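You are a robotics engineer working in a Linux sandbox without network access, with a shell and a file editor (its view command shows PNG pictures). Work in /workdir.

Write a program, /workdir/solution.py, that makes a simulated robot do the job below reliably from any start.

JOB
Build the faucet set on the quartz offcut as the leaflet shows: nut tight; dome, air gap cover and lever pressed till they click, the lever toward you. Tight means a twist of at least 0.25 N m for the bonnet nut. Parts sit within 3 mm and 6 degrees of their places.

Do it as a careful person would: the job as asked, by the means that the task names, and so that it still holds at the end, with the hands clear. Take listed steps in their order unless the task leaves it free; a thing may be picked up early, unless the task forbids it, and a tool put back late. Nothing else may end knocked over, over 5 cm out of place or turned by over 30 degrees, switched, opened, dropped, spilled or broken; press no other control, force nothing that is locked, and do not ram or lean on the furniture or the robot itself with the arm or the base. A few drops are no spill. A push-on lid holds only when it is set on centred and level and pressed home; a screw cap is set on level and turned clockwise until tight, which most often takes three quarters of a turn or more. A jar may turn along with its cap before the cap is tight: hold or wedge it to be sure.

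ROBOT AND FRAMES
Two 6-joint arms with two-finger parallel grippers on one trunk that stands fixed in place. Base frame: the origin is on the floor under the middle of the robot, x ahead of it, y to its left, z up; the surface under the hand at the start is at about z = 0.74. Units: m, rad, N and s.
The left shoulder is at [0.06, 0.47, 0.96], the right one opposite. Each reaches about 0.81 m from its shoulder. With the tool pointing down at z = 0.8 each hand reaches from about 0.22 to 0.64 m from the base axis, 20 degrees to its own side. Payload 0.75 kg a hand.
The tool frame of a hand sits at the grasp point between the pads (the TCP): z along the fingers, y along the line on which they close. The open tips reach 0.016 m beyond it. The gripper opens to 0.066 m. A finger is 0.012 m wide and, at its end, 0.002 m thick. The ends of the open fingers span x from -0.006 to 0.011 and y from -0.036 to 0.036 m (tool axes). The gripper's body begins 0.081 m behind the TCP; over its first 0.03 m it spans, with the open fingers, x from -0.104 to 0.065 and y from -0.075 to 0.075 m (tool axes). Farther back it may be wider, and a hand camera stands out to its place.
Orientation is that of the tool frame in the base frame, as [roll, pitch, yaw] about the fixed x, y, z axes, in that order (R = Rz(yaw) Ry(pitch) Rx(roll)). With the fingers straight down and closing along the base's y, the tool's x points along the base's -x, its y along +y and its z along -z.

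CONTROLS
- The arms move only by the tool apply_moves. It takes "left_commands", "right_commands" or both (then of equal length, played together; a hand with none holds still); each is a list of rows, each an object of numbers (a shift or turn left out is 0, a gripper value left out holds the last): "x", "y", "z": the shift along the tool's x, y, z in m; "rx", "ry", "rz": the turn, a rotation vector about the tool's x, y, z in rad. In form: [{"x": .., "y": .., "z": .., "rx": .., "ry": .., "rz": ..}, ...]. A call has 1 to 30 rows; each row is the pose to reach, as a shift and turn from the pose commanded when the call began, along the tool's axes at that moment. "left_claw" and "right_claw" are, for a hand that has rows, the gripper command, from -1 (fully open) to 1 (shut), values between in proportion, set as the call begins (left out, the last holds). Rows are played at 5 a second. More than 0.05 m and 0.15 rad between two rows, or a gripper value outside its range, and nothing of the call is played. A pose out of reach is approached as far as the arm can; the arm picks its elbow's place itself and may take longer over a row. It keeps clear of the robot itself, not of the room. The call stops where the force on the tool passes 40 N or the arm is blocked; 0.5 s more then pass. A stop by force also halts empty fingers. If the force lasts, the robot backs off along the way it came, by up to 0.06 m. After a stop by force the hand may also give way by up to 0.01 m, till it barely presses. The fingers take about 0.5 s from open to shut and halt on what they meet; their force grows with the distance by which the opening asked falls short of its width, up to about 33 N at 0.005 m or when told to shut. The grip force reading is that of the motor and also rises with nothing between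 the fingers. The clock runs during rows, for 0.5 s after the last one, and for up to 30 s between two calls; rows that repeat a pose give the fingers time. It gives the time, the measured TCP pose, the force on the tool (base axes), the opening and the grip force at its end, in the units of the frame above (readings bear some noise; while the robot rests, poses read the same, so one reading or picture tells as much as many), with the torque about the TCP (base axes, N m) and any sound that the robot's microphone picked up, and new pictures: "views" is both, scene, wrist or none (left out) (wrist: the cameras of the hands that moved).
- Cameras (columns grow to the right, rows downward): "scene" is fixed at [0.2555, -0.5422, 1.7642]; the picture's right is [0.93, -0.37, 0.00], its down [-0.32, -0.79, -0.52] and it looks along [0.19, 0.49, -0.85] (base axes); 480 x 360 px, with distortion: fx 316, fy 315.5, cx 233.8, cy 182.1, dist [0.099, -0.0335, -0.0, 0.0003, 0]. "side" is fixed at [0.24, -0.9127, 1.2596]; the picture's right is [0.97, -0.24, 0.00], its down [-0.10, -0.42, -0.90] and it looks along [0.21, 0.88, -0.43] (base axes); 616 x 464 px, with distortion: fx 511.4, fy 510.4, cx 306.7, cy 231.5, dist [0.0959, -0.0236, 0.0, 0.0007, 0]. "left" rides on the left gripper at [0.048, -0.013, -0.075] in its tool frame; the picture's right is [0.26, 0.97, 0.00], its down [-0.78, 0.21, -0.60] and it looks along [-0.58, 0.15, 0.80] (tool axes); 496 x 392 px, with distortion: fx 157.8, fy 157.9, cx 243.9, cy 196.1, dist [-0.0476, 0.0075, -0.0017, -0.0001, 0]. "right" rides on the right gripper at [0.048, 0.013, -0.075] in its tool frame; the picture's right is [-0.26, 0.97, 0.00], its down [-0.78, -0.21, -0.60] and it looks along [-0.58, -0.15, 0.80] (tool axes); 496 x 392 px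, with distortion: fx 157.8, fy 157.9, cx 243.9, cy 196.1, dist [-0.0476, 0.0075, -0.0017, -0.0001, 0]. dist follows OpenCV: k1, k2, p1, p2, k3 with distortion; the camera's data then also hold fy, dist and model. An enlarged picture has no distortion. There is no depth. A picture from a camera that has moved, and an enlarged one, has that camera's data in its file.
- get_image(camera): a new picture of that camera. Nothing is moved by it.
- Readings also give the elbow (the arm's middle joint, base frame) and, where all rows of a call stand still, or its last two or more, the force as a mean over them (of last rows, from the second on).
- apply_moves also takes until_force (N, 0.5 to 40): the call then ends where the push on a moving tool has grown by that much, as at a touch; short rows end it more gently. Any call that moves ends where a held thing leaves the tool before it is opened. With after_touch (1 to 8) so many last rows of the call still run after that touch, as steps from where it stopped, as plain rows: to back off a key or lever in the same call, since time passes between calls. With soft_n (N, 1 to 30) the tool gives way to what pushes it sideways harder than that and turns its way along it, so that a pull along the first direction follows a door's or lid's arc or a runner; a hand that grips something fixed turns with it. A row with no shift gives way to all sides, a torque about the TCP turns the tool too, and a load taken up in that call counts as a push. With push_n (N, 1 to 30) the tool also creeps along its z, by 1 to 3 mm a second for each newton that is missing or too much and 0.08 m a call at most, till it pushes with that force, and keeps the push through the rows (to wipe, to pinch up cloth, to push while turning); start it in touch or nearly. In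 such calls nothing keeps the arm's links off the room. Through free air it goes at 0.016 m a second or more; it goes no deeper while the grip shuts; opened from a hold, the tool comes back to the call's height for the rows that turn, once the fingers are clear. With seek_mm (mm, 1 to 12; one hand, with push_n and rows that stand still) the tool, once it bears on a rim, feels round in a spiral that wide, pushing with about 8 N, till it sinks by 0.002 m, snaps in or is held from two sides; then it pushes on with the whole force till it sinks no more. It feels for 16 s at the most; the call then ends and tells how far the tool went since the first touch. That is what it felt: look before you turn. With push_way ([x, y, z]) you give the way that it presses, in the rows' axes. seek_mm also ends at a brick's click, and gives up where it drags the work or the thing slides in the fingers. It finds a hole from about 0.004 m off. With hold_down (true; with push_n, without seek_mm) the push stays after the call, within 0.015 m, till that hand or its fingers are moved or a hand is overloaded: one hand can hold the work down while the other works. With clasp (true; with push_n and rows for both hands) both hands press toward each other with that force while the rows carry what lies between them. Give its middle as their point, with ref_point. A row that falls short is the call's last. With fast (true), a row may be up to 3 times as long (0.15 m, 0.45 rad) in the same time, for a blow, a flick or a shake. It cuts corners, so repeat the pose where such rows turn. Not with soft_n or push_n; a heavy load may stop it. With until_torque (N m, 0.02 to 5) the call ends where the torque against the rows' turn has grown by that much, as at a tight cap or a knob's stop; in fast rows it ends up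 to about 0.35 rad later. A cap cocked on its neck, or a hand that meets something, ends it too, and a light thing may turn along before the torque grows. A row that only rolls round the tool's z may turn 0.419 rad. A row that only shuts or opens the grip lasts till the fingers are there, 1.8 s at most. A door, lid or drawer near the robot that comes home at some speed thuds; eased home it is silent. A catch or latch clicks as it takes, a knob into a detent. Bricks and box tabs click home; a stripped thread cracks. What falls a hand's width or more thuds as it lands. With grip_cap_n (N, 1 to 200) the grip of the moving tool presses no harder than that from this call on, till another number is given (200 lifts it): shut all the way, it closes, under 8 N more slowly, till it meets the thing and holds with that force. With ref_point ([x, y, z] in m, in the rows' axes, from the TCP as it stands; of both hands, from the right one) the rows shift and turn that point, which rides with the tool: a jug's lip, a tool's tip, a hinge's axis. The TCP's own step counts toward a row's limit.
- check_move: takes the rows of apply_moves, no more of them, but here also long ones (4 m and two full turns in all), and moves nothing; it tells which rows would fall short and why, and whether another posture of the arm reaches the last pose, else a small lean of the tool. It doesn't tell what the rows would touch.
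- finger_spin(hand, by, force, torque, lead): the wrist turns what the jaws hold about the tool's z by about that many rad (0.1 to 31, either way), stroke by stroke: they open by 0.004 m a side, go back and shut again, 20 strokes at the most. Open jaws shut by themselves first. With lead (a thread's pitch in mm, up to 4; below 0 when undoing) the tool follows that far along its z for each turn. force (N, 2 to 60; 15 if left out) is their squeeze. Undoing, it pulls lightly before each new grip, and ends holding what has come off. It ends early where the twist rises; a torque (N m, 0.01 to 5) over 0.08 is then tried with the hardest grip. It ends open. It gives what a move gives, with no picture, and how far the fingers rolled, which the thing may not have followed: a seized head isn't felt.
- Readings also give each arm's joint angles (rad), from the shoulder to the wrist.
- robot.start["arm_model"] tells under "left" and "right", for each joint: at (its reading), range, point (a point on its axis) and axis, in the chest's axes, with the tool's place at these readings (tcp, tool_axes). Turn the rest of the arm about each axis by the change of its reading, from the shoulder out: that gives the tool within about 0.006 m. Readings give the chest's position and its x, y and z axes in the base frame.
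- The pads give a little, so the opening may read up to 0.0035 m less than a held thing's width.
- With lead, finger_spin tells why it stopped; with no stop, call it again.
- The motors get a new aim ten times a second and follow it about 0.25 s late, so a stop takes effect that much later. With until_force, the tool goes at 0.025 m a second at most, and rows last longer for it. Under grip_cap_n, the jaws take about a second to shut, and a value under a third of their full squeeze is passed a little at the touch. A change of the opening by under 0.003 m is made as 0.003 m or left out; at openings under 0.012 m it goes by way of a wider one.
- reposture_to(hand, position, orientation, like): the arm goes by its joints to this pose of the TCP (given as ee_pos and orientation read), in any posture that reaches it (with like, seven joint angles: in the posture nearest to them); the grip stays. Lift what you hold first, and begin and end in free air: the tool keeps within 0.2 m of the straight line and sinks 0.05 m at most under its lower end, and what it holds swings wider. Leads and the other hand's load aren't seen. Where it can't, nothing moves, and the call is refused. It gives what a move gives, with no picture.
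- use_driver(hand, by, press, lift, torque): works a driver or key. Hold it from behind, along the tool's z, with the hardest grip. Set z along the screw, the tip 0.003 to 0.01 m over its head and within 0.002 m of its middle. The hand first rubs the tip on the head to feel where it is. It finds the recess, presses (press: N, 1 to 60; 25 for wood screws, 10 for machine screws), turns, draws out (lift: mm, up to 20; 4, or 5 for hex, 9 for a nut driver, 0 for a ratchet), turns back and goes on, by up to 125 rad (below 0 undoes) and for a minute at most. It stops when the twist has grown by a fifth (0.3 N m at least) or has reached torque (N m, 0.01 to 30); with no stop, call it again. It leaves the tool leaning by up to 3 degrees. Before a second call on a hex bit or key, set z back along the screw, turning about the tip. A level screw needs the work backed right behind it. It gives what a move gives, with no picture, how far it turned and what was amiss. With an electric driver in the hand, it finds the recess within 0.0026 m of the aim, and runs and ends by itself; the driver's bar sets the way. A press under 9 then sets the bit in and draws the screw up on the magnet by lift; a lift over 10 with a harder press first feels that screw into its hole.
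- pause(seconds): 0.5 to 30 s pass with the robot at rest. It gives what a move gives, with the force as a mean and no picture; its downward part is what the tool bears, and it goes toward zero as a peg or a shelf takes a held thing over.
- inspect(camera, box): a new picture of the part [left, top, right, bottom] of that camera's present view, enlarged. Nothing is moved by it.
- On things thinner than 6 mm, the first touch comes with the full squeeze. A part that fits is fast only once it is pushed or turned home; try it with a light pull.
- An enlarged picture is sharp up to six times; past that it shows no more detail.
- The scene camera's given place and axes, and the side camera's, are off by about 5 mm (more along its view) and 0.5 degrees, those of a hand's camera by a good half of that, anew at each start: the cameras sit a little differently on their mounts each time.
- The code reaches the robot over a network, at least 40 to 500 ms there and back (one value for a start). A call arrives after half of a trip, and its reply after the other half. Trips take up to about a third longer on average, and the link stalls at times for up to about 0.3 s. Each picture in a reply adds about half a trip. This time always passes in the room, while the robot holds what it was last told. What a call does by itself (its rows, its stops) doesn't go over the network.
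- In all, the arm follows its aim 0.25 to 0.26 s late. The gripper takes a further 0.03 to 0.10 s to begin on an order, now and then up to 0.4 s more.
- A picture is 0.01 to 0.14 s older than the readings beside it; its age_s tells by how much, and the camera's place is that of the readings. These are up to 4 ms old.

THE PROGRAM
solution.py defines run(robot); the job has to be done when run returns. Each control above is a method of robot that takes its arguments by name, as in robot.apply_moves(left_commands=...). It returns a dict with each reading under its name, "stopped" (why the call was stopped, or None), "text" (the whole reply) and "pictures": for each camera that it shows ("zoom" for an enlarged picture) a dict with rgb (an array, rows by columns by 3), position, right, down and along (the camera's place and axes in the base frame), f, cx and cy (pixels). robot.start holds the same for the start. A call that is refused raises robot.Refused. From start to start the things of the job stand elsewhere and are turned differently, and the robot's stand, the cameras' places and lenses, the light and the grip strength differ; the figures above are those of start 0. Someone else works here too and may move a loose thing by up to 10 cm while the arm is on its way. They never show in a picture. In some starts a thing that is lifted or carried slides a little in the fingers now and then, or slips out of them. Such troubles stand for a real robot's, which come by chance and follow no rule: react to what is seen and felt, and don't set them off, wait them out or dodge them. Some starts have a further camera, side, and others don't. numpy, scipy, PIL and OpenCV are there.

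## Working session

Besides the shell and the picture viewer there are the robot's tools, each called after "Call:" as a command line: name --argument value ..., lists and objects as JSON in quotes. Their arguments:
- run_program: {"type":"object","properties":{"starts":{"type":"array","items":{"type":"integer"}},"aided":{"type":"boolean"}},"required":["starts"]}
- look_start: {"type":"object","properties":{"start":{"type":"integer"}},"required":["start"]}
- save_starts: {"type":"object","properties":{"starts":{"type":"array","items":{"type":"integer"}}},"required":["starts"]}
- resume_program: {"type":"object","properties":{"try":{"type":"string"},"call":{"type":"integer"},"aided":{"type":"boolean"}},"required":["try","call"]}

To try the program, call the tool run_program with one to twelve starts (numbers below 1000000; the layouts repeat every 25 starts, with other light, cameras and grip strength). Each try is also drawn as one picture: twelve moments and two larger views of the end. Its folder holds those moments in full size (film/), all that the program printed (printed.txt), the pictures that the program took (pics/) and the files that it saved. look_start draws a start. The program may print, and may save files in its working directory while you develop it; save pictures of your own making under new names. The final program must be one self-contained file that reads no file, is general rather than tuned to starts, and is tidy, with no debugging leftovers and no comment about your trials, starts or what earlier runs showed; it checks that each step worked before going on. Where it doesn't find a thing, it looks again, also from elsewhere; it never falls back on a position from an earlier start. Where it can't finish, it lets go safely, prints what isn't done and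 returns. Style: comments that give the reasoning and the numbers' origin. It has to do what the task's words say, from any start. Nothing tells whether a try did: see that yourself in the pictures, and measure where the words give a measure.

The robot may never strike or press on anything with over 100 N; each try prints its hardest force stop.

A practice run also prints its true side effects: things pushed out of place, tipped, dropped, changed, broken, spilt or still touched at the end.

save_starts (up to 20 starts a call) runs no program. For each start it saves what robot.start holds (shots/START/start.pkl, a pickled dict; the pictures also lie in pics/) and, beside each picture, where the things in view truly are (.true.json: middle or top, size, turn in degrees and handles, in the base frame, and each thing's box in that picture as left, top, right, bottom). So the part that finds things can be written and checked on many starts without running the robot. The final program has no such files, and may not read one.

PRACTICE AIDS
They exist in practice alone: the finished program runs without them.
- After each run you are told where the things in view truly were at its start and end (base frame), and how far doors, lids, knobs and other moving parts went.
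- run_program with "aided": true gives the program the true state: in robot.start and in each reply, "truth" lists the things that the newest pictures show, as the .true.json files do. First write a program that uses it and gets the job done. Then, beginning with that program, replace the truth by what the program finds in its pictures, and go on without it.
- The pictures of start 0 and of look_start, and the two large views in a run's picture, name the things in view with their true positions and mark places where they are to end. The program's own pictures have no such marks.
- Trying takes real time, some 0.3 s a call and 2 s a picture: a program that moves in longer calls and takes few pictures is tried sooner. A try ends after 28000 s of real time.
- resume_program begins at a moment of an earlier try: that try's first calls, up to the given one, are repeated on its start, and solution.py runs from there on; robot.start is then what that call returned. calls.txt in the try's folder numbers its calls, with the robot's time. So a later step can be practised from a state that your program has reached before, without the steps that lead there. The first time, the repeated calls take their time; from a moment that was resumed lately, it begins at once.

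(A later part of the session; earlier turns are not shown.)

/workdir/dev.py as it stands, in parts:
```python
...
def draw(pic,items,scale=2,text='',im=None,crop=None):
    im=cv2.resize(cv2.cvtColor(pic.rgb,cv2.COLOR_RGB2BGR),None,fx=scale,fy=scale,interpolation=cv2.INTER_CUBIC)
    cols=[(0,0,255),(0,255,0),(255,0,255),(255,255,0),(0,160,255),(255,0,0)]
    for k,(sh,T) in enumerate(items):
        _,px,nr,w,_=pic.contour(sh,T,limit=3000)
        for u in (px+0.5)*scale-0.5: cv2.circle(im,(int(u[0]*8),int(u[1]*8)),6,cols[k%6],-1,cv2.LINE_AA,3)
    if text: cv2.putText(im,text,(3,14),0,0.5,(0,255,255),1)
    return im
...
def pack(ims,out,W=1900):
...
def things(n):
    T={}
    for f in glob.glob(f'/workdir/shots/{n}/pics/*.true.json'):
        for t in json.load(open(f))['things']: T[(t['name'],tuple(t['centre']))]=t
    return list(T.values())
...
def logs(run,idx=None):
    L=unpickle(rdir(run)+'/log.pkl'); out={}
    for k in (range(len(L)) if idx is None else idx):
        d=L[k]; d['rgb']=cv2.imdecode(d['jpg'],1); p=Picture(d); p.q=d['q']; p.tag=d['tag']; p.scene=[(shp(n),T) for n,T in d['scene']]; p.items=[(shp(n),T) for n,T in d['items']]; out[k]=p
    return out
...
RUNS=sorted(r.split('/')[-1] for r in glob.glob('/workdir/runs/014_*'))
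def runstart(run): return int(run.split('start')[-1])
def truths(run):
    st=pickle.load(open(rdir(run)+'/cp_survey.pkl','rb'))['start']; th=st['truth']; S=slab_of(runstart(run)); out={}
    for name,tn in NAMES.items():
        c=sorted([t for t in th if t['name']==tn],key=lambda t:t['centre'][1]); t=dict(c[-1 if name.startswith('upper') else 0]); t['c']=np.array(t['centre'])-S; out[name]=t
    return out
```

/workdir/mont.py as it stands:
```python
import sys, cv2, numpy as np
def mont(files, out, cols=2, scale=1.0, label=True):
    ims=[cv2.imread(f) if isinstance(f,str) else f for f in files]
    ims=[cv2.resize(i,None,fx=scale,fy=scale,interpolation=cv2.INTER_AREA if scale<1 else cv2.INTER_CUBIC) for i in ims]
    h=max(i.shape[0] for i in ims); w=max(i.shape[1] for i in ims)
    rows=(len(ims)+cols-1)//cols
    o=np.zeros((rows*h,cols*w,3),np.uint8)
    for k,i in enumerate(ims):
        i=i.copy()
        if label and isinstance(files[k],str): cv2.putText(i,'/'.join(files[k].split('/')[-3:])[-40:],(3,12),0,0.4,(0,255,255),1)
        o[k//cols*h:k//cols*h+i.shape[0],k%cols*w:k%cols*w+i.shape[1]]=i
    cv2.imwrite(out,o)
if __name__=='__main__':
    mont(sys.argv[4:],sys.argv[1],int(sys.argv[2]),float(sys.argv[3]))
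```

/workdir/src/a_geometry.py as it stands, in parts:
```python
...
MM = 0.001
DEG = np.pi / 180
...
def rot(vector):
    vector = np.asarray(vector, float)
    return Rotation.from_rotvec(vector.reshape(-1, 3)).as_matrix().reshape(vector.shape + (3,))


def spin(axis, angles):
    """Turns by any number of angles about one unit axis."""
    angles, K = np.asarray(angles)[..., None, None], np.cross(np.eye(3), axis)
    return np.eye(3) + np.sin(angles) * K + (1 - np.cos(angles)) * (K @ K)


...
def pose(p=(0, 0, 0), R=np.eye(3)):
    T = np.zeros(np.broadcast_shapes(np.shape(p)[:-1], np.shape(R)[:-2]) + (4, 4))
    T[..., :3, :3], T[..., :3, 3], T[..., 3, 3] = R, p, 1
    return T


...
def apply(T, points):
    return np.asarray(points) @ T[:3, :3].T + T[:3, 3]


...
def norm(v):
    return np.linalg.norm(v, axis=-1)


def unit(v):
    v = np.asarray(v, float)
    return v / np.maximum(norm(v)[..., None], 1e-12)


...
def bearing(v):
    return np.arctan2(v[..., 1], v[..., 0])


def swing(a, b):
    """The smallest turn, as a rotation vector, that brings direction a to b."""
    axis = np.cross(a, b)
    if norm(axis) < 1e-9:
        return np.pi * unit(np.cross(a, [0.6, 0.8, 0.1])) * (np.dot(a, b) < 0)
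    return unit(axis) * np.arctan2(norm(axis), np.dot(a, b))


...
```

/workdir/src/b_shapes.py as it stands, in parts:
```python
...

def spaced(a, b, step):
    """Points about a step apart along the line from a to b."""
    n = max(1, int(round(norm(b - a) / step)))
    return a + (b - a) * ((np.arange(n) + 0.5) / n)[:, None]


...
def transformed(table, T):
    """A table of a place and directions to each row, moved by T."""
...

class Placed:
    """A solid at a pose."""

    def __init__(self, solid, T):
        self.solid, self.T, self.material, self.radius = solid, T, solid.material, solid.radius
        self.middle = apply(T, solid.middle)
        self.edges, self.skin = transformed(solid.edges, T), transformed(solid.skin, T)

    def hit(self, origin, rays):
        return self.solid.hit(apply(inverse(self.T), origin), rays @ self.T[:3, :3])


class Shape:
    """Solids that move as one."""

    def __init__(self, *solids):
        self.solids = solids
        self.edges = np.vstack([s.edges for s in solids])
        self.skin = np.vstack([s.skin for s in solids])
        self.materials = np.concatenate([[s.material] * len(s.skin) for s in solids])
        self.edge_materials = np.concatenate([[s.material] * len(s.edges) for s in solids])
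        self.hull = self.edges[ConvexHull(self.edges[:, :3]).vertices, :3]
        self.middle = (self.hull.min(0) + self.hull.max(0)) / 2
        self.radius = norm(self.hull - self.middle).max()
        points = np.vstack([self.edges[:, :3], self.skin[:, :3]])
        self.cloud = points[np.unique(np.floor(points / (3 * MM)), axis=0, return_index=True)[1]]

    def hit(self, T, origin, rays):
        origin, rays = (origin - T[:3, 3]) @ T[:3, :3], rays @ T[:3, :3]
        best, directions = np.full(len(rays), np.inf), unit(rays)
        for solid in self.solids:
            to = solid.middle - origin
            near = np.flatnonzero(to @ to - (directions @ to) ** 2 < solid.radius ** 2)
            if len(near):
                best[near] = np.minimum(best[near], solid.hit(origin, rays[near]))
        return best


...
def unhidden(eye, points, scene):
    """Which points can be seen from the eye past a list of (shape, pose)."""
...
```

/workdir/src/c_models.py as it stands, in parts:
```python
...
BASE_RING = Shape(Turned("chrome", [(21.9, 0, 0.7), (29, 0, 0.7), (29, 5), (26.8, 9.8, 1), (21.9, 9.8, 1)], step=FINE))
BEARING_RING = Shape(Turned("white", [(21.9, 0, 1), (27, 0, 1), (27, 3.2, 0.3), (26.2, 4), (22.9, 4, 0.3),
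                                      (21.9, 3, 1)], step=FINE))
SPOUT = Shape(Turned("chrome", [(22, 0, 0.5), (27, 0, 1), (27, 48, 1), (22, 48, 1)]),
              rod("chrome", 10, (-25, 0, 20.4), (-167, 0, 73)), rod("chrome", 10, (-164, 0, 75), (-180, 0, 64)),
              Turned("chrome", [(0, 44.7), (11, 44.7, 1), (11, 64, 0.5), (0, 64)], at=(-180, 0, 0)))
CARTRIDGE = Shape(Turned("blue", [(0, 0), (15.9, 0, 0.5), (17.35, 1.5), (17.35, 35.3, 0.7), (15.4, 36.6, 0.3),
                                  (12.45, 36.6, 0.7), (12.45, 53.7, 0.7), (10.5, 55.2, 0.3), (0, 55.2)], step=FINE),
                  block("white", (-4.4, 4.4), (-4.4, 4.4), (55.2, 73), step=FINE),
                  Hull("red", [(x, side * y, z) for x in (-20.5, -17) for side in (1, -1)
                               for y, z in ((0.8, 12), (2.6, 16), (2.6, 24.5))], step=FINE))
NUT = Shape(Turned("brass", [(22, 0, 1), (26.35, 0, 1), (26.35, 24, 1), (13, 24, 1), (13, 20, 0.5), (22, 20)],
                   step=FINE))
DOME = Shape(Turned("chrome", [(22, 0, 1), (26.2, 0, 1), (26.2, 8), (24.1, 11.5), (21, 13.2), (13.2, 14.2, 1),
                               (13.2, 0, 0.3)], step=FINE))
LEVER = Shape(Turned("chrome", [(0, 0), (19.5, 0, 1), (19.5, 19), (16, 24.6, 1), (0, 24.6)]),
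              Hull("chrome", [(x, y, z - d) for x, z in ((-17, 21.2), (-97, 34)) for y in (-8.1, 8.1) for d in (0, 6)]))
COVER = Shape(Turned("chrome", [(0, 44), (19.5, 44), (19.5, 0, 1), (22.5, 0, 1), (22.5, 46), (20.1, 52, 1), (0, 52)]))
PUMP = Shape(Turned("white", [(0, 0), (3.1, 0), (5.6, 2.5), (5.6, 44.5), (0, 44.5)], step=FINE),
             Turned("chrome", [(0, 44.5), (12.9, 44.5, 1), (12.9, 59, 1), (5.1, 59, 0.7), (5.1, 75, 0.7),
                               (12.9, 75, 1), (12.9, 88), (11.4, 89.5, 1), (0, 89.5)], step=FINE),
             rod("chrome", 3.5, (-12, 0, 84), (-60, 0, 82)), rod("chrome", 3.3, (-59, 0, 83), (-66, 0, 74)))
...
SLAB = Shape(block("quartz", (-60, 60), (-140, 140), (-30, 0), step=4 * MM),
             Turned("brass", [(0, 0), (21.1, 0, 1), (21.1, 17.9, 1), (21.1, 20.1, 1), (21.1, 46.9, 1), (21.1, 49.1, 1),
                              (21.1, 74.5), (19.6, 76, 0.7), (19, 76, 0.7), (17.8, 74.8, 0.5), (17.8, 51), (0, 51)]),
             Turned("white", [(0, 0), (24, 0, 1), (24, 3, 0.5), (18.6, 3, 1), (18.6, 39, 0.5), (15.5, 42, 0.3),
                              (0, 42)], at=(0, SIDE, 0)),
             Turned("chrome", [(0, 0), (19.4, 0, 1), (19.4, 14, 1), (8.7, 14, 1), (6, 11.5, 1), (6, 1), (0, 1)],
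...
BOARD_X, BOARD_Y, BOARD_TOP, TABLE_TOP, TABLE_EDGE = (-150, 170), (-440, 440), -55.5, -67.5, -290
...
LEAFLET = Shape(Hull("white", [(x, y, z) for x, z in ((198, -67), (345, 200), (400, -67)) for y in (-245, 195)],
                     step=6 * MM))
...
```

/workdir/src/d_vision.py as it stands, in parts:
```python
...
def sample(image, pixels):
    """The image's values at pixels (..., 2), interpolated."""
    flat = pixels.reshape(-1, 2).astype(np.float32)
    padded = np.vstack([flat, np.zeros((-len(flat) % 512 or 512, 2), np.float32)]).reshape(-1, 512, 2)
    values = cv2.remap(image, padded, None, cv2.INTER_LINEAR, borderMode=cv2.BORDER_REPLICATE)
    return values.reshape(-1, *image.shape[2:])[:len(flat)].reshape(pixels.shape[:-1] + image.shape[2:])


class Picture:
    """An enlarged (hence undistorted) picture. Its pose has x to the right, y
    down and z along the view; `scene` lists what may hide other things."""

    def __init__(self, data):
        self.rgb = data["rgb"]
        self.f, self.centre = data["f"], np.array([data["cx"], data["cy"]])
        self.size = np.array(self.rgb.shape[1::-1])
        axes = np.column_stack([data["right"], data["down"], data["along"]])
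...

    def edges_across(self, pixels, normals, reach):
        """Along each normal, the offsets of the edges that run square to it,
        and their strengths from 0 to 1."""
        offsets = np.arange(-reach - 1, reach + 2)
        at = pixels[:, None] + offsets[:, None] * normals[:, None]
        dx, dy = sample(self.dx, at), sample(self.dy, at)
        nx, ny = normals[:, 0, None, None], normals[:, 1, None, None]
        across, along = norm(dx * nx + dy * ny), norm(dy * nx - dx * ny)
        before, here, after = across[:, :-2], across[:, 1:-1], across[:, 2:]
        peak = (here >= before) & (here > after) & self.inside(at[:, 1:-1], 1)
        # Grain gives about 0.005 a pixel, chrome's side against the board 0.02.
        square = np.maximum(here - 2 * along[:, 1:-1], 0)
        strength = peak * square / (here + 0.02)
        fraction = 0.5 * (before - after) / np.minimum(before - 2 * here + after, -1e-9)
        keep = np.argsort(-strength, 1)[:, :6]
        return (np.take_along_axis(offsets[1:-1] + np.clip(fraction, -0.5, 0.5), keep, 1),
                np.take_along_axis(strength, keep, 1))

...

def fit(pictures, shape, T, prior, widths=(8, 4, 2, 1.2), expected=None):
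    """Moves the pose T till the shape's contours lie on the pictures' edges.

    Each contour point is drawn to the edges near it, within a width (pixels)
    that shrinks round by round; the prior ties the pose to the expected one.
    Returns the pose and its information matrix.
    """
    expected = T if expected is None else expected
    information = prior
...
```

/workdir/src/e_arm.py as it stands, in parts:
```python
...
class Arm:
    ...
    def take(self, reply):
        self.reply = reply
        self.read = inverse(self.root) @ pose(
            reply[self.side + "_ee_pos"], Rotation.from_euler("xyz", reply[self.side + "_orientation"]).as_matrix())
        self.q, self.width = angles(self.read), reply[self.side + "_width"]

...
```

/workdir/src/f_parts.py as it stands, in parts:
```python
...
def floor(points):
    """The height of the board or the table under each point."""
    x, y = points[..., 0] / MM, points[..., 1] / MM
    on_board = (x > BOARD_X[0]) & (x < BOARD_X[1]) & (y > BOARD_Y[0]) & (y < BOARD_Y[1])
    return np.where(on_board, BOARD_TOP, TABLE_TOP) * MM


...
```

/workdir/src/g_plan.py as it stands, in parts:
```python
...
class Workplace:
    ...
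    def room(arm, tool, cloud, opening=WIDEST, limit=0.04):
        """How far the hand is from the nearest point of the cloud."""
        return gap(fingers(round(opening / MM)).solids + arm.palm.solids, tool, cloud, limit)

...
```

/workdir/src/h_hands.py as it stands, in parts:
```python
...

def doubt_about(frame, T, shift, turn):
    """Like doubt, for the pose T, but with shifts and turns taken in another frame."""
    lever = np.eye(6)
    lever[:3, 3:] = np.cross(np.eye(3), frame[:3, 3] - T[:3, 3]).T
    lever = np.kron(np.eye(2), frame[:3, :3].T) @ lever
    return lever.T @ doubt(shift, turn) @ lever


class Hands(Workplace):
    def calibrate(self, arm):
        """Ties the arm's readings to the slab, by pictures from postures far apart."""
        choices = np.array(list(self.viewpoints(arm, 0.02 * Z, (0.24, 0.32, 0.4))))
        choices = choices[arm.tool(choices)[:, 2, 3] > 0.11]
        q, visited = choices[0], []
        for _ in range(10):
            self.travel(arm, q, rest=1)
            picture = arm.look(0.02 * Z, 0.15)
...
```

```bash
cd /workdir; python - <<'E'
import re
s=open('src/d_vision.py').read()
a=s.index('class Picture:'); b=s.index('    def edges_across')
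new='''def ramp(x, low, high):
    return np.clip((x - low) / (high - low), 0, 1)


NEUTRAL, BRASS, BLUE, RED = range(4)
COLOURS = {"chrome": NEUTRAL, "white": NEUTRAL, "quartz": NEUTRAL, "brass": BRASS, "blue": BLUE, "red": RED}


def mirrors_wood(normals, rays):
    """Where chrome shows the table under it; elsewhere it shows the grey room."""
    return rays[..., 2] - 2 * np.sum(rays * normals, -1) * normals[..., 2] < 0.2


class Camera:
    """An undistorted camera. Its pose has x to the right, y down and z along
    the view; `scene` lists what may hide other things."""

    def __init__(self, T, f, centre, size):
        self.T, self.f, self.centre, self.size, self.scene = T, f, np.array(centre), np.array(size), []

    @property
    def eye(self):
        return self.T[:3, 3]

    def project(self, points):
        local = (points - self.eye) @ self.T[:3, :3]
        return self.centre + self.f * local[..., :2] / np.maximum(local[..., 2:], 1e-4)

    def rays(self, pixels):
        flat = (pixels - self.centre) / self.f
        return np.concatenate([flat, np.ones_like(flat[..., :1])], -1) @ self.T[:3, :3].T

    def at_height(self, pixels, z):
        """The points at the height z that show at these pixels."""
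        rays = self.rays(pixels)
        return self.eye + rays * ((z - self.eye[2]) / np.minimum(rays[..., 2], -0.05))[..., None]

    def inside(self, pixels, border=2):
        return np.all((pixels > border) & (pixels < self.size - 1 - border), -1)

    def seen(self, shape, T, points, outward):
        # Lifted off their own surface, so that this can't hide them.
        lifted = points + 0.2 * MM * outward + 0.5 * MM * unit(self.eye - points)
        return unhidden(self.eye, lifted, [(shape, T)] + self.scene)

    def contour(self, shape, T, limit=500):
        """The shape's visible edges: points, pixels, unit normals in the
        picture (outward on the outline), weights and rows in shape.edges."""
        E = shape.edges
        to_eye = (self.eye - T[:3, 3]) @ T[:3, :3] - E[:, :3]
        front_a, front_b = (np.einsum("ij,ij->i", to_eye, E[:, k:k + 3]) > 0 for k in (6, 9))
        weight = np.where(front_a != front_b, np.maximum(E[:, 12], 0.7), E[:, 12] * front_a)
        rows = np.flatnonzero(weight > 0)
        rows = rows[self.inside(self.project(apply(T, E[rows, :3])))]
        rows = rows[::1 + len(rows) // (2 * limit)]
        outward = unit(E[rows, 6:9] + E[rows, 9:12]) @ T[:3, :3].T
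        points = apply(T, E[rows, :3])
        clear = self.seen(shape, T, points, outward)
        rows, points, outward = rows[clear], points[clear], outward[clear]
        pixels = self.project(points)
        along = unit(self.project(points + 1e-4 * E[rows, 3:6] @ T[:3, :3].T) - pixels)
        normals = along[:, ::-1] * [1, -1]
        flipped = np.einsum("ij,ij->i", normals, self.project(points + 1e-4 * outward) - pixels) < 0
        return points, pixels, np.where(flipped[:, None], -normals, normals), weight[rows], rows

    def surface(self, shape, T):
        """The visible rows of shape.skin, placed at T, and how squarely each faces the camera."""
        skin = transformed(shape.skin, T)
        facing = np.einsum("ij,ij->i", unit(self.eye - skin[:, :3]), skin[:, 3:])
        rows = np.flatnonzero((facing > 0.15) & self.inside(self.project(skin[:, :3])))
        rows = rows[self.seen(shape, T, skin[rows, :3], skin[rows, 3:])]
        return rows, skin[rows], facing[rows]


class Picture(Camera):
    """An enlarged (hence undistorted) picture."""

    def __init__(self, data):
        axes = Rotation.from_matrix(np.column_stack([data["right"], data["down"], data["along"]])).as_matrix()
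        super().__init__(pose(data["position"], axes), data["f"], (data["cx"], data["cy"]), data["rgb"].shape[1::-1])
        self.rgb = data["rgb"]
        # Ratios make contrast independent of the exposure. Shadows change only
        # the first of the three tones, so the two colour tones count for more.
        smooth = cv2.GaussianBlur(data["rgb"].astype(np.float32), (0, 0), 1.1) + 12
        mix = np.float32([[1 / 3, 1 / 3, 1 / 3], [1, 0, -1], [-0.5, 1, -0.5]])
        level = cv2.GaussianBlur(smooth, (0, 0), 5)
        self.dx, self.dy = (cv2.Sobel(smooth, cv2.CV_32F, i, 1 - i, scale=1 / 8) / level @ mix.T * np.float32([1, 1.5, 1.5])
                            for i in (1, 0))
        # Colours are taken relative to the wood, which cancels the camera's cast.
        # From there grey lies at -0.28 in warmth, brass at 0.55 and blue at -1.1.
        tones = np.log(smooth) @ mix.T
        wood = tones[(tones[..., 0] > 4) & (tones[..., 1] > 0.14) & (tones[..., 1] < 0.6)]
        _, warm, green = np.moveaxis(tones - (np.median(wood, 0) if len(wood) > 2000 else [0, 0.3, 0.06]), -1, 0)
        self.colours = np.dstack([
            ramp(-warm, 0.08, 0.2) * ramp(warm, -0.7, -0.5) * ramp(np.abs(green + 0.04), 0.14, 0.08),
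            ramp(warm, 0.22, 0.36) * ramp(green, 0.05, 0.1),
            ramp(-warm, 0.5, 0.7) * ramp(green, -0.26, -0.18),
            ramp(-green, 0.15, 0.3) * ramp(warm, -0.35, -0.1)]).astype(np.float32)

    def colouring(self, shape, T):
        """The visible area of each colour (in skin samples), and how much of it shows that colour."""
        rows, skin, facing = self.surface(shape, T)
        colours = shape.colours[rows]
        facing[shape.chrome[rows] & mirrors_wood(skin[:, 3:], unit(skin[:, :3] - self.eye))] = 0
        found = sample(self.colours, self.project(skin[:, :3]))[np.arange(len(rows)), colours]
        return np.array([np.bincount(colours, weights, 4) for weights in (facing, facing * found)], float)

'''
s=s[:a]+new+s[b:]
open('src/d_vision.py','w').write(s)
s=open('src/d_vision.py').read()
i=s.index('NEUTRAL, BRASS, BLUE, RED'); j=s.index('def mirrors_wood')
blk=s[i:j]; s=s[:i]+s[j:]; open('src/d_vision.py','w').write(s)
s=open('src/b_shapes.py').read()
s=s.replace('def spaced(a, b, step):',blk+'def spaced(a, b, step):')
s=s.replace('''        self.materials = np.concatenate([[s.material] * len(s.skin) for s in solids])
        self.edge_materials = np.concatenate([[s.material] * len(s.edges) for s in solids])
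''','''        self.colours = np.concatenate([[COLOURS.get(s.material, NEUTRAL)] * len(s.skin) for s in solids])
        self.chrome = np.concatenate([[s.material == "chrome"] * len(s.skin) for s in solids])
''')
s=s.replace('''COLOURS = {"chrome": NEUTRAL, "white": NEUTRAL, "quartz": NEUTRAL, "brass": BRASS, "blue": BLUE, "red": RED}''','''COLOURS = {"brass": BRASS, "blue": BLUE, "red": RED}''')
a=s.index('class Placed:'); b=s.index('class Shape:'); s=s[:a]+s[b:]
open('src/b_shapes.py','w').write(s)
E
grep -n "Placed\|tones\|materials" src/*.py x/*.py dev.py
cat > src/f_search.py <<'E'


# ----------------------------------------------------------------------------
# Finding parts: every way a part can rest is tried at every pixel of its
# colour, and the best tries are fitted and weighed against each other
# ----------------------------------------------------------------------------

SAMPLES = 40
# Directions spread evenly over the sphere, some 16 degrees apart.
HEIGHTS = np.linspace(-1, 1, 162)
DIRECTIONS = spin(Z, 2.39996 * np.arange(162))[..., 0] * np.sqrt(1 - HEIGHTS ** 2)[:, None] + HEIGHTS[:, None] * Z


@lru_cache(maxsize=None)
def template(shape, direction):
    """Even samples of what shows from one of DIRECTIONS: of the edges (place,
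    direction) and of the skin (place, normal, colour, whether it is chrome)."""
    def drawn(weights):
        return np.searchsorted(np.cumsum(weights), (np.arange(SAMPLES) + 0.5) / SAMPLES * weights.sum())

    way = DIRECTIONS[direction]
    camera = Camera(pose(shape.middle + 0.35 * way, rot(swing(Z, -way))), 1, (10, 10), (20, 20))
    *_, weights, edges = camera.contour(shape, np.eye(4), 150)
    skin, _, facing = camera.surface(shape, np.eye(4))
    skin = skin[drawn(facing)]
    return np.column_stack([shape.edges[edges[drawn(weights)], :6], shape.skin[skin], shape.colours[skin],
                            shape.chrome[skin]]).astype(np.float32)


@lru_cache(maxsize=None)
def stances(shape):
    """The turns in which a shape may rest, a few mm apart at its ends."""
    leaning = [rot(t * DEG * unit([-66, 0, 74])) for t in range(-60, 61, 30)]
    turns, step = {
        # On its stands or on the socket and the nozzle, either of which may be off the board; or on its side.
        SPOUT: ([rot(-t * DEG * Y) for t in (0, 14, 20)] + [rot(t * DEG * X) for t in (90, -90)], 3),
        LEVER: ([rot(t * DEG * X) for t in (0, 90, -90, 180)], 5),
        # Upright in its holder, on either side, or propped on the ends of its tube and nozzle.
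        PUMP: ([np.eye(3)] + [rot(t * DEG * X) for t in (95, -95, 116, -116)] + [rot(-45 * DEG * Y) @ R for R in leaning], 7.5),
        CARTRIDGE: ([np.eye(3), rot(90 * DEG * Y)], 10),
        COVER: ([np.eye(3), rot(90 * DEG * Y), rot(180 * DEG * Y)], 10),
    }.get(shape, ([np.eye(3), rot(21 * DEG * Y)], 30))      # flat, or across the board's edge
    R = np.concatenate([spin(Z, np.arange(0, 360, step) * DEG) @ turn for turn in turns])
    if shape not in (SPOUT, LEVER, PUMP):
        R = R[np.unique(R[..., 2].round(3) + 0.0, axis=0, return_index=True)[1]]
    return R, (R[:, 2] @ shape.hull.T).min(1)


def evidence(picture):
    """Layers for the templates to be laid on: edges in 8 directions, the four
    colours, and an empty one. What a known thing covers is blanked."""
    coarse = np.stack(np.meshgrid(*(np.arange(1.5, n, 4) for n in picture.size)), -1)
    ground = picture.at_height(coarse.reshape(-1, 2), TABLE_TOP * MM)
    free = unhidden(picture.eye, ground, picture.scene) & np.all(np.abs(ground[:, :2] - [0.04, 0]) < [0.38, 0.6], 1)
    free = cv2.resize(cv2.erode(free.reshape(coarse.shape[:2]).astype(np.float32), None), tuple(picture.size.tolist()))
    slopes = [norm(picture.dx * np.float32(np.cos(a)) + picture.dy * np.float32(np.sin(a))) for a in np.arange(8) * np.pi / 8]
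    layers = []
    for k, across in enumerate(slopes):
        strength = np.maximum(across - slopes[k - 4], 0) / (across + 0.02) * free
        layers.append(cv2.GaussianBlur(strength, (0, 0), 1.3) - cv2.blur(strength, (25, 25)))
    return np.array(layers + [picture.colours[..., k] * free for k in range(4)] + [0 * free])


def scan(picture, shapes, tile=48):
    """Likely poses of the shapes in one picture, as (score, shape, pose)."""
    layers, margin = evidence(picture), 400
    lit = layers[8:12].transpose(0, 2, 1) > 0.6
    layers = np.pad(layers, ((0, 0), (margin, margin), (margin, margin)))
    strides = np.array([1, layers.shape[2], layers[0].size])
    stride = int(np.clip(2.6 * MM * picture.f / (picture.eye[2] - BOARD_TOP * MM), 2, 6))
    found = []
    for shape in shapes:
        R, lowest = stances(shape)
        colour, each = np.bincount(shape.colours).argmax(), np.arange(len(R))
        spots = np.argwhere(lit[colour, ::stride, ::stride]) * stride
        for corner in np.unique(spots // tile, axis=0):
            # Within a tile the view changes too little to matter.
            pixels = spots[np.all(spots // tile == corner, 1)]
            if len(pixels) < 3:
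                continue
            middle = pixels.mean(0)
            ray = unit(picture.rays(middle))
            table = np.array([template(shape, k) for k in (-ray @ R @ DIRECTIONS.T).argmax(1)])
            edges, along, skin, normals = (table[..., k:k + 3] @ R.swapaxes(1, 2) for k in (0, 3, 6, 9))
            shown = ~((table[..., 13] > 0) & mirrors_wood(normals, ray))
            # The sample that is laid on the pixel: one of the right colour that faces the camera.
            anchors = skin[each, (shown * (table[..., 12] == colour) * (1 - normals @ ray + normals[..., 2])).argmax(1)]
            heights = anchors[:, 2] - lowest
            origins = picture.at_height(middle, floor(picture.at_height(middle, heights + BOARD_TOP * MM)) + heights) - anchors
            at = picture.project(origins[:, None] + edges)
            turn = bearing(picture.project(origins[:, None] + edges + 1e-3 * along) - at) / np.pi * 8 + 4
            layer = np.hstack([turn.round() % 8, np.where(shown, 8 + table[..., 12], 12)])
            at = np.clip(np.hstack([at, picture.project(origins[:, None] + skin)]) - middle, -margin, margin - 1)
            index = (np.dstack([at.round(), layer]) @ strides).astype(np.int32)
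            values = layers.take(index[..., None] + ((pixels + margin) @ strides[:2]).astype(np.int32))
            scores = 2.5 * values[:, :SAMPLES].mean(1) + values[:, SAMPLES:].sum(1) / (shown.sum(1)[:, None] + 1)
            for k in np.argsort(-scores.max(1))[:4]:
                pixel = pixels[scores[k].argmax()]
                ground = floor(picture.at_height(pixel, heights[k] + BOARD_TOP * MM) - anchors[k] + R[k] @ shape.middle)
                found.append((scores[k].max(), shape, pose(picture.at_height(pixel, ground + heights[k]) - anchors[k], R[k])))
    return found


def likeness(pictures, shape, T):
    """How well pictures bear out a pose: edges and colours count for 1 each.
    It takes about half a full view to be believed."""
    total = weights = 0
    for picture in pictures:
        support, count = picture.support(shape, T)
        area, agreed = picture.colouring(shape, T).sum(1)
        total, weights = total + count * (support + agreed / (area + 1e-6)), weights + count
    return total / (weights + 20)


def alike(shape, A, B):
    """Whether two poses are about the same."""
    axes = [0, 2] if shape in (SPOUT, LEVER, PUMP) else [2]
    return norm(apply(A, shape.middle) - apply(B, shape.middle)) < 8 * MM and norm((A - B)[:3, axes].T).max() < 0.4


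def candidates(pictures, shapes, tries=6):
    """For each shape its fitted poses, as (likeness, pose), best first."""
    found = sorted((find + (picture,) for picture in pictures for find in scan(picture, shapes)), key=lambda find: -find[0])
    fitted = {shape: [] for shape in shapes}
    for shape, poses in fitted.items():
        tried = []
        for score, _, T, picture in (find for find in found if find[1] is shape):
            if len(tried) < tries and score > 0.5 and not any(alike(shape, T, other) for other in tried + [p[1] for p in poses]):
                tried.append(T)
                middle = pose(apply(T, shape.middle))
                prior = doubt_about(middle, T, [0.01, 0.01, 0.005], [0.15, 0.15, 0.2])
                views = [p for p in pictures if p.inside(p.project(middle[:3, 3]), -p.f * shape.radius)]
                fitted_once, _ = fit([picture], shape, T, prior, (4, 2.5, 1.5))
                T, _ = fit(views, shape, fitted_once, prior, (6, 4, 2, 1.2), expected=T)
                poses.append((likeness(views, shape, T), T, score))
        poses.sort(key=lambda p: -p[0])
    return fitted
E
python - <<'E'
s=open('/workdir/src/h_hands.py').read()
a=s.index('def doubt_about'); b=s.index('class Hands'); blk=s[a:b]; open('/workdir/src/h_hands.py','w').write(s[:a]+s[b:])
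s=open('/workdir/src/d_vision.py').read(); s=s.replace('def fit(',blk+'def fit('); open('/workdir/src/d_vision.py','w').write(s)
E
cat > t2.py <<'E'
from dev import *
LY={8:-85,1:10}
run=[r for r in RUNS if runstart(r)==int(sys.argv[1])][0]; L=logs(run); tr=truths(run)
pics=[p for p in L.values() if 'survey' in p.tag and p.tag[-1] in sys.argv[2]]
for p in pics: p.scene+=[(SLAB,np.eye(4)),(LEAFLET,pose([0,LY.get(runstart(run)%25,0)*MM,0]))]
shapes=[BASE_RING,BEARING_RING,SPOUT,CARTRIDGE,NUT,DOME,LEVER,COVER,PUMP]; names=['base ring','lower bearing ring','spout','cartridge','nut','dome','lever','air gap cover','soap pump']
t=time.time(); [stances(s) for s in shapes]; print([len(stances(s)[0]) for s in shapes])
f=[scan(p,shapes) for p in pics]; print('scan',time.time()-t); t=time.time()
C=candidates(pics,shapes); print('cand',time.time()-t)
for sh,n in zip(shapes,names):
    print(f'{n:18s}',tr[n]['tilt'],' | '.join(f"{q:.2f} s{sc:.2f} d{norm(apply(T,sh.middle)-tr[n]['c'])*1000:.0f} t{np.arccos(T[2,2])/DEG:.0f}" for q,T,sc in C[sh]))
E
timeout 500 python t2.py 100 0
```

```text
src/d_vision.py:91:        # the first of the three tones, so the two colour tones count for more.
src/d_vision.py:99:        tones = np.log(smooth) @ mix.T
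src/d_vision.py:100:        wood = tones[(tones[..., 0] > 4) & (tones[..., 1] > 0.14) & (tones[..., 1] < 0.6)]
src/d_vision.py:101:        _, warm, green = np.moveaxis(tones - (np.median(wood, 0) if len(wood) > 2000 else [0, 0.3, 0.06]), -1, 0)
[13, 13, 600, 37, 13, 13, 288, 38, 480]
scan 10.57960033416748
cand 10.930038928985596
base ring          0 1.60 s1.67 d85 t1 | 1.59 s1.69 d168 t2 | 1.58 s1.55 d168 t2 | 1.58 s1.76 d168 t2 | 1.57 s1.65 d6 t3 | 0.72 s1.47 d193 t13
lower bearing ring 0 1.69 s1.90 d82 t2 | 1.67 s1.68 d7 t3 | 1.67 s1.87 d7 t3 | 1.60 s1.68 d85 t4 | 1.60 s1.61 d85 t3 | 1.59 s1.64 d85 t4
spout              20 1.30 s1.35 d4 t20 | 1.30 s1.24 d4 t20 | 1.30 s1.16 d4 t20 | 0.80 s0.99 d595 t34 | 0.69 s1.04 d593 t20 | 0.52 s0.94 d13 t103
cartridge          0 1.13 s1.45 d3 t1 | 0.64 s0.53 d21 t114 | 0.57 s0.74 d28 t78 | 0.56 s0.54 d25 t128 | 0.53 s0.71 d29 t87 | 0.26 s0.71 d50 t89
nut                0 1.54 s0.68 d2 t3 | 1.54 s1.67 d2 t3 | 1.53 s1.96 d2 t3 | 1.53 s2.05 d2 t3 | 1.02 s0.58 d17 t17
dome               0 1.46 s1.39 d23 t1 | 1.46 s1.41 d23 t1 | 1.24 s1.51 d8 t22 | 0.78 s1.42 d361 t20 | 0.75 s1.23 d350 t21 | 0.63 s1.47 d351 t21
lever              2 1.43 s1.77 d3 t4 | 1.29 s1.62 d7 t154 | 1.18 s1.33 d38 t18 | 1.12 s1.33 d26 t171 | 1.09 s1.33 d23 t172 | 1.08 s1.38 d22 t167
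air gap cover      0 1.30 s1.63 d2 t1 | 1.02 s1.31 d310 t8 | 0.95 s1.45 d4 t171 | 0.80 s1.08 d18 t113 | 0.73 s1.24 d587 t164 | 0.58 s1.10 d111 t110
soap pump          92 1.00 s1.33 d116 t42 | 0.84 s1.34 d123 t49 | 0.76 s1.31 d68 t5 | 0.56 s1.43 d104 t40 | 0.52 s1.24 d116 t50 | 0.39 s1.34 d129 t54
```

```bash
cd /workdir; cat >> t2.py <<'E'
ims=[]
for a in sys.argv[3:]:
    i,k=map(int,a.split(':')); sh=shapes[i]; T=C[sh][k][1]
    for p in pics:
        u=p.project(apply(T,sh.middle))
        if p.inside(u,0):
            r=int(p.f*sh.radius/norm(p.eye-T[:3,3])*1.3)+15; im=draw(p,[(sh,T)],3); x,y=(u*3).astype(int); im=im[max(0,y-3*r):y+3*r,max(0,x-3*r):x+3*r].copy(); cv2.putText(im,a+' '+p.tag[:3],(3,14),0,.5,(0,255,255)); ims.append(im)
if ims: pack(ims,'v/a.png',2020)
E
timeout 500 python t2.py 100 0 5:0 5:2 8:0 8:2 3:0 >/dev/null
```

```text
(no output)
```

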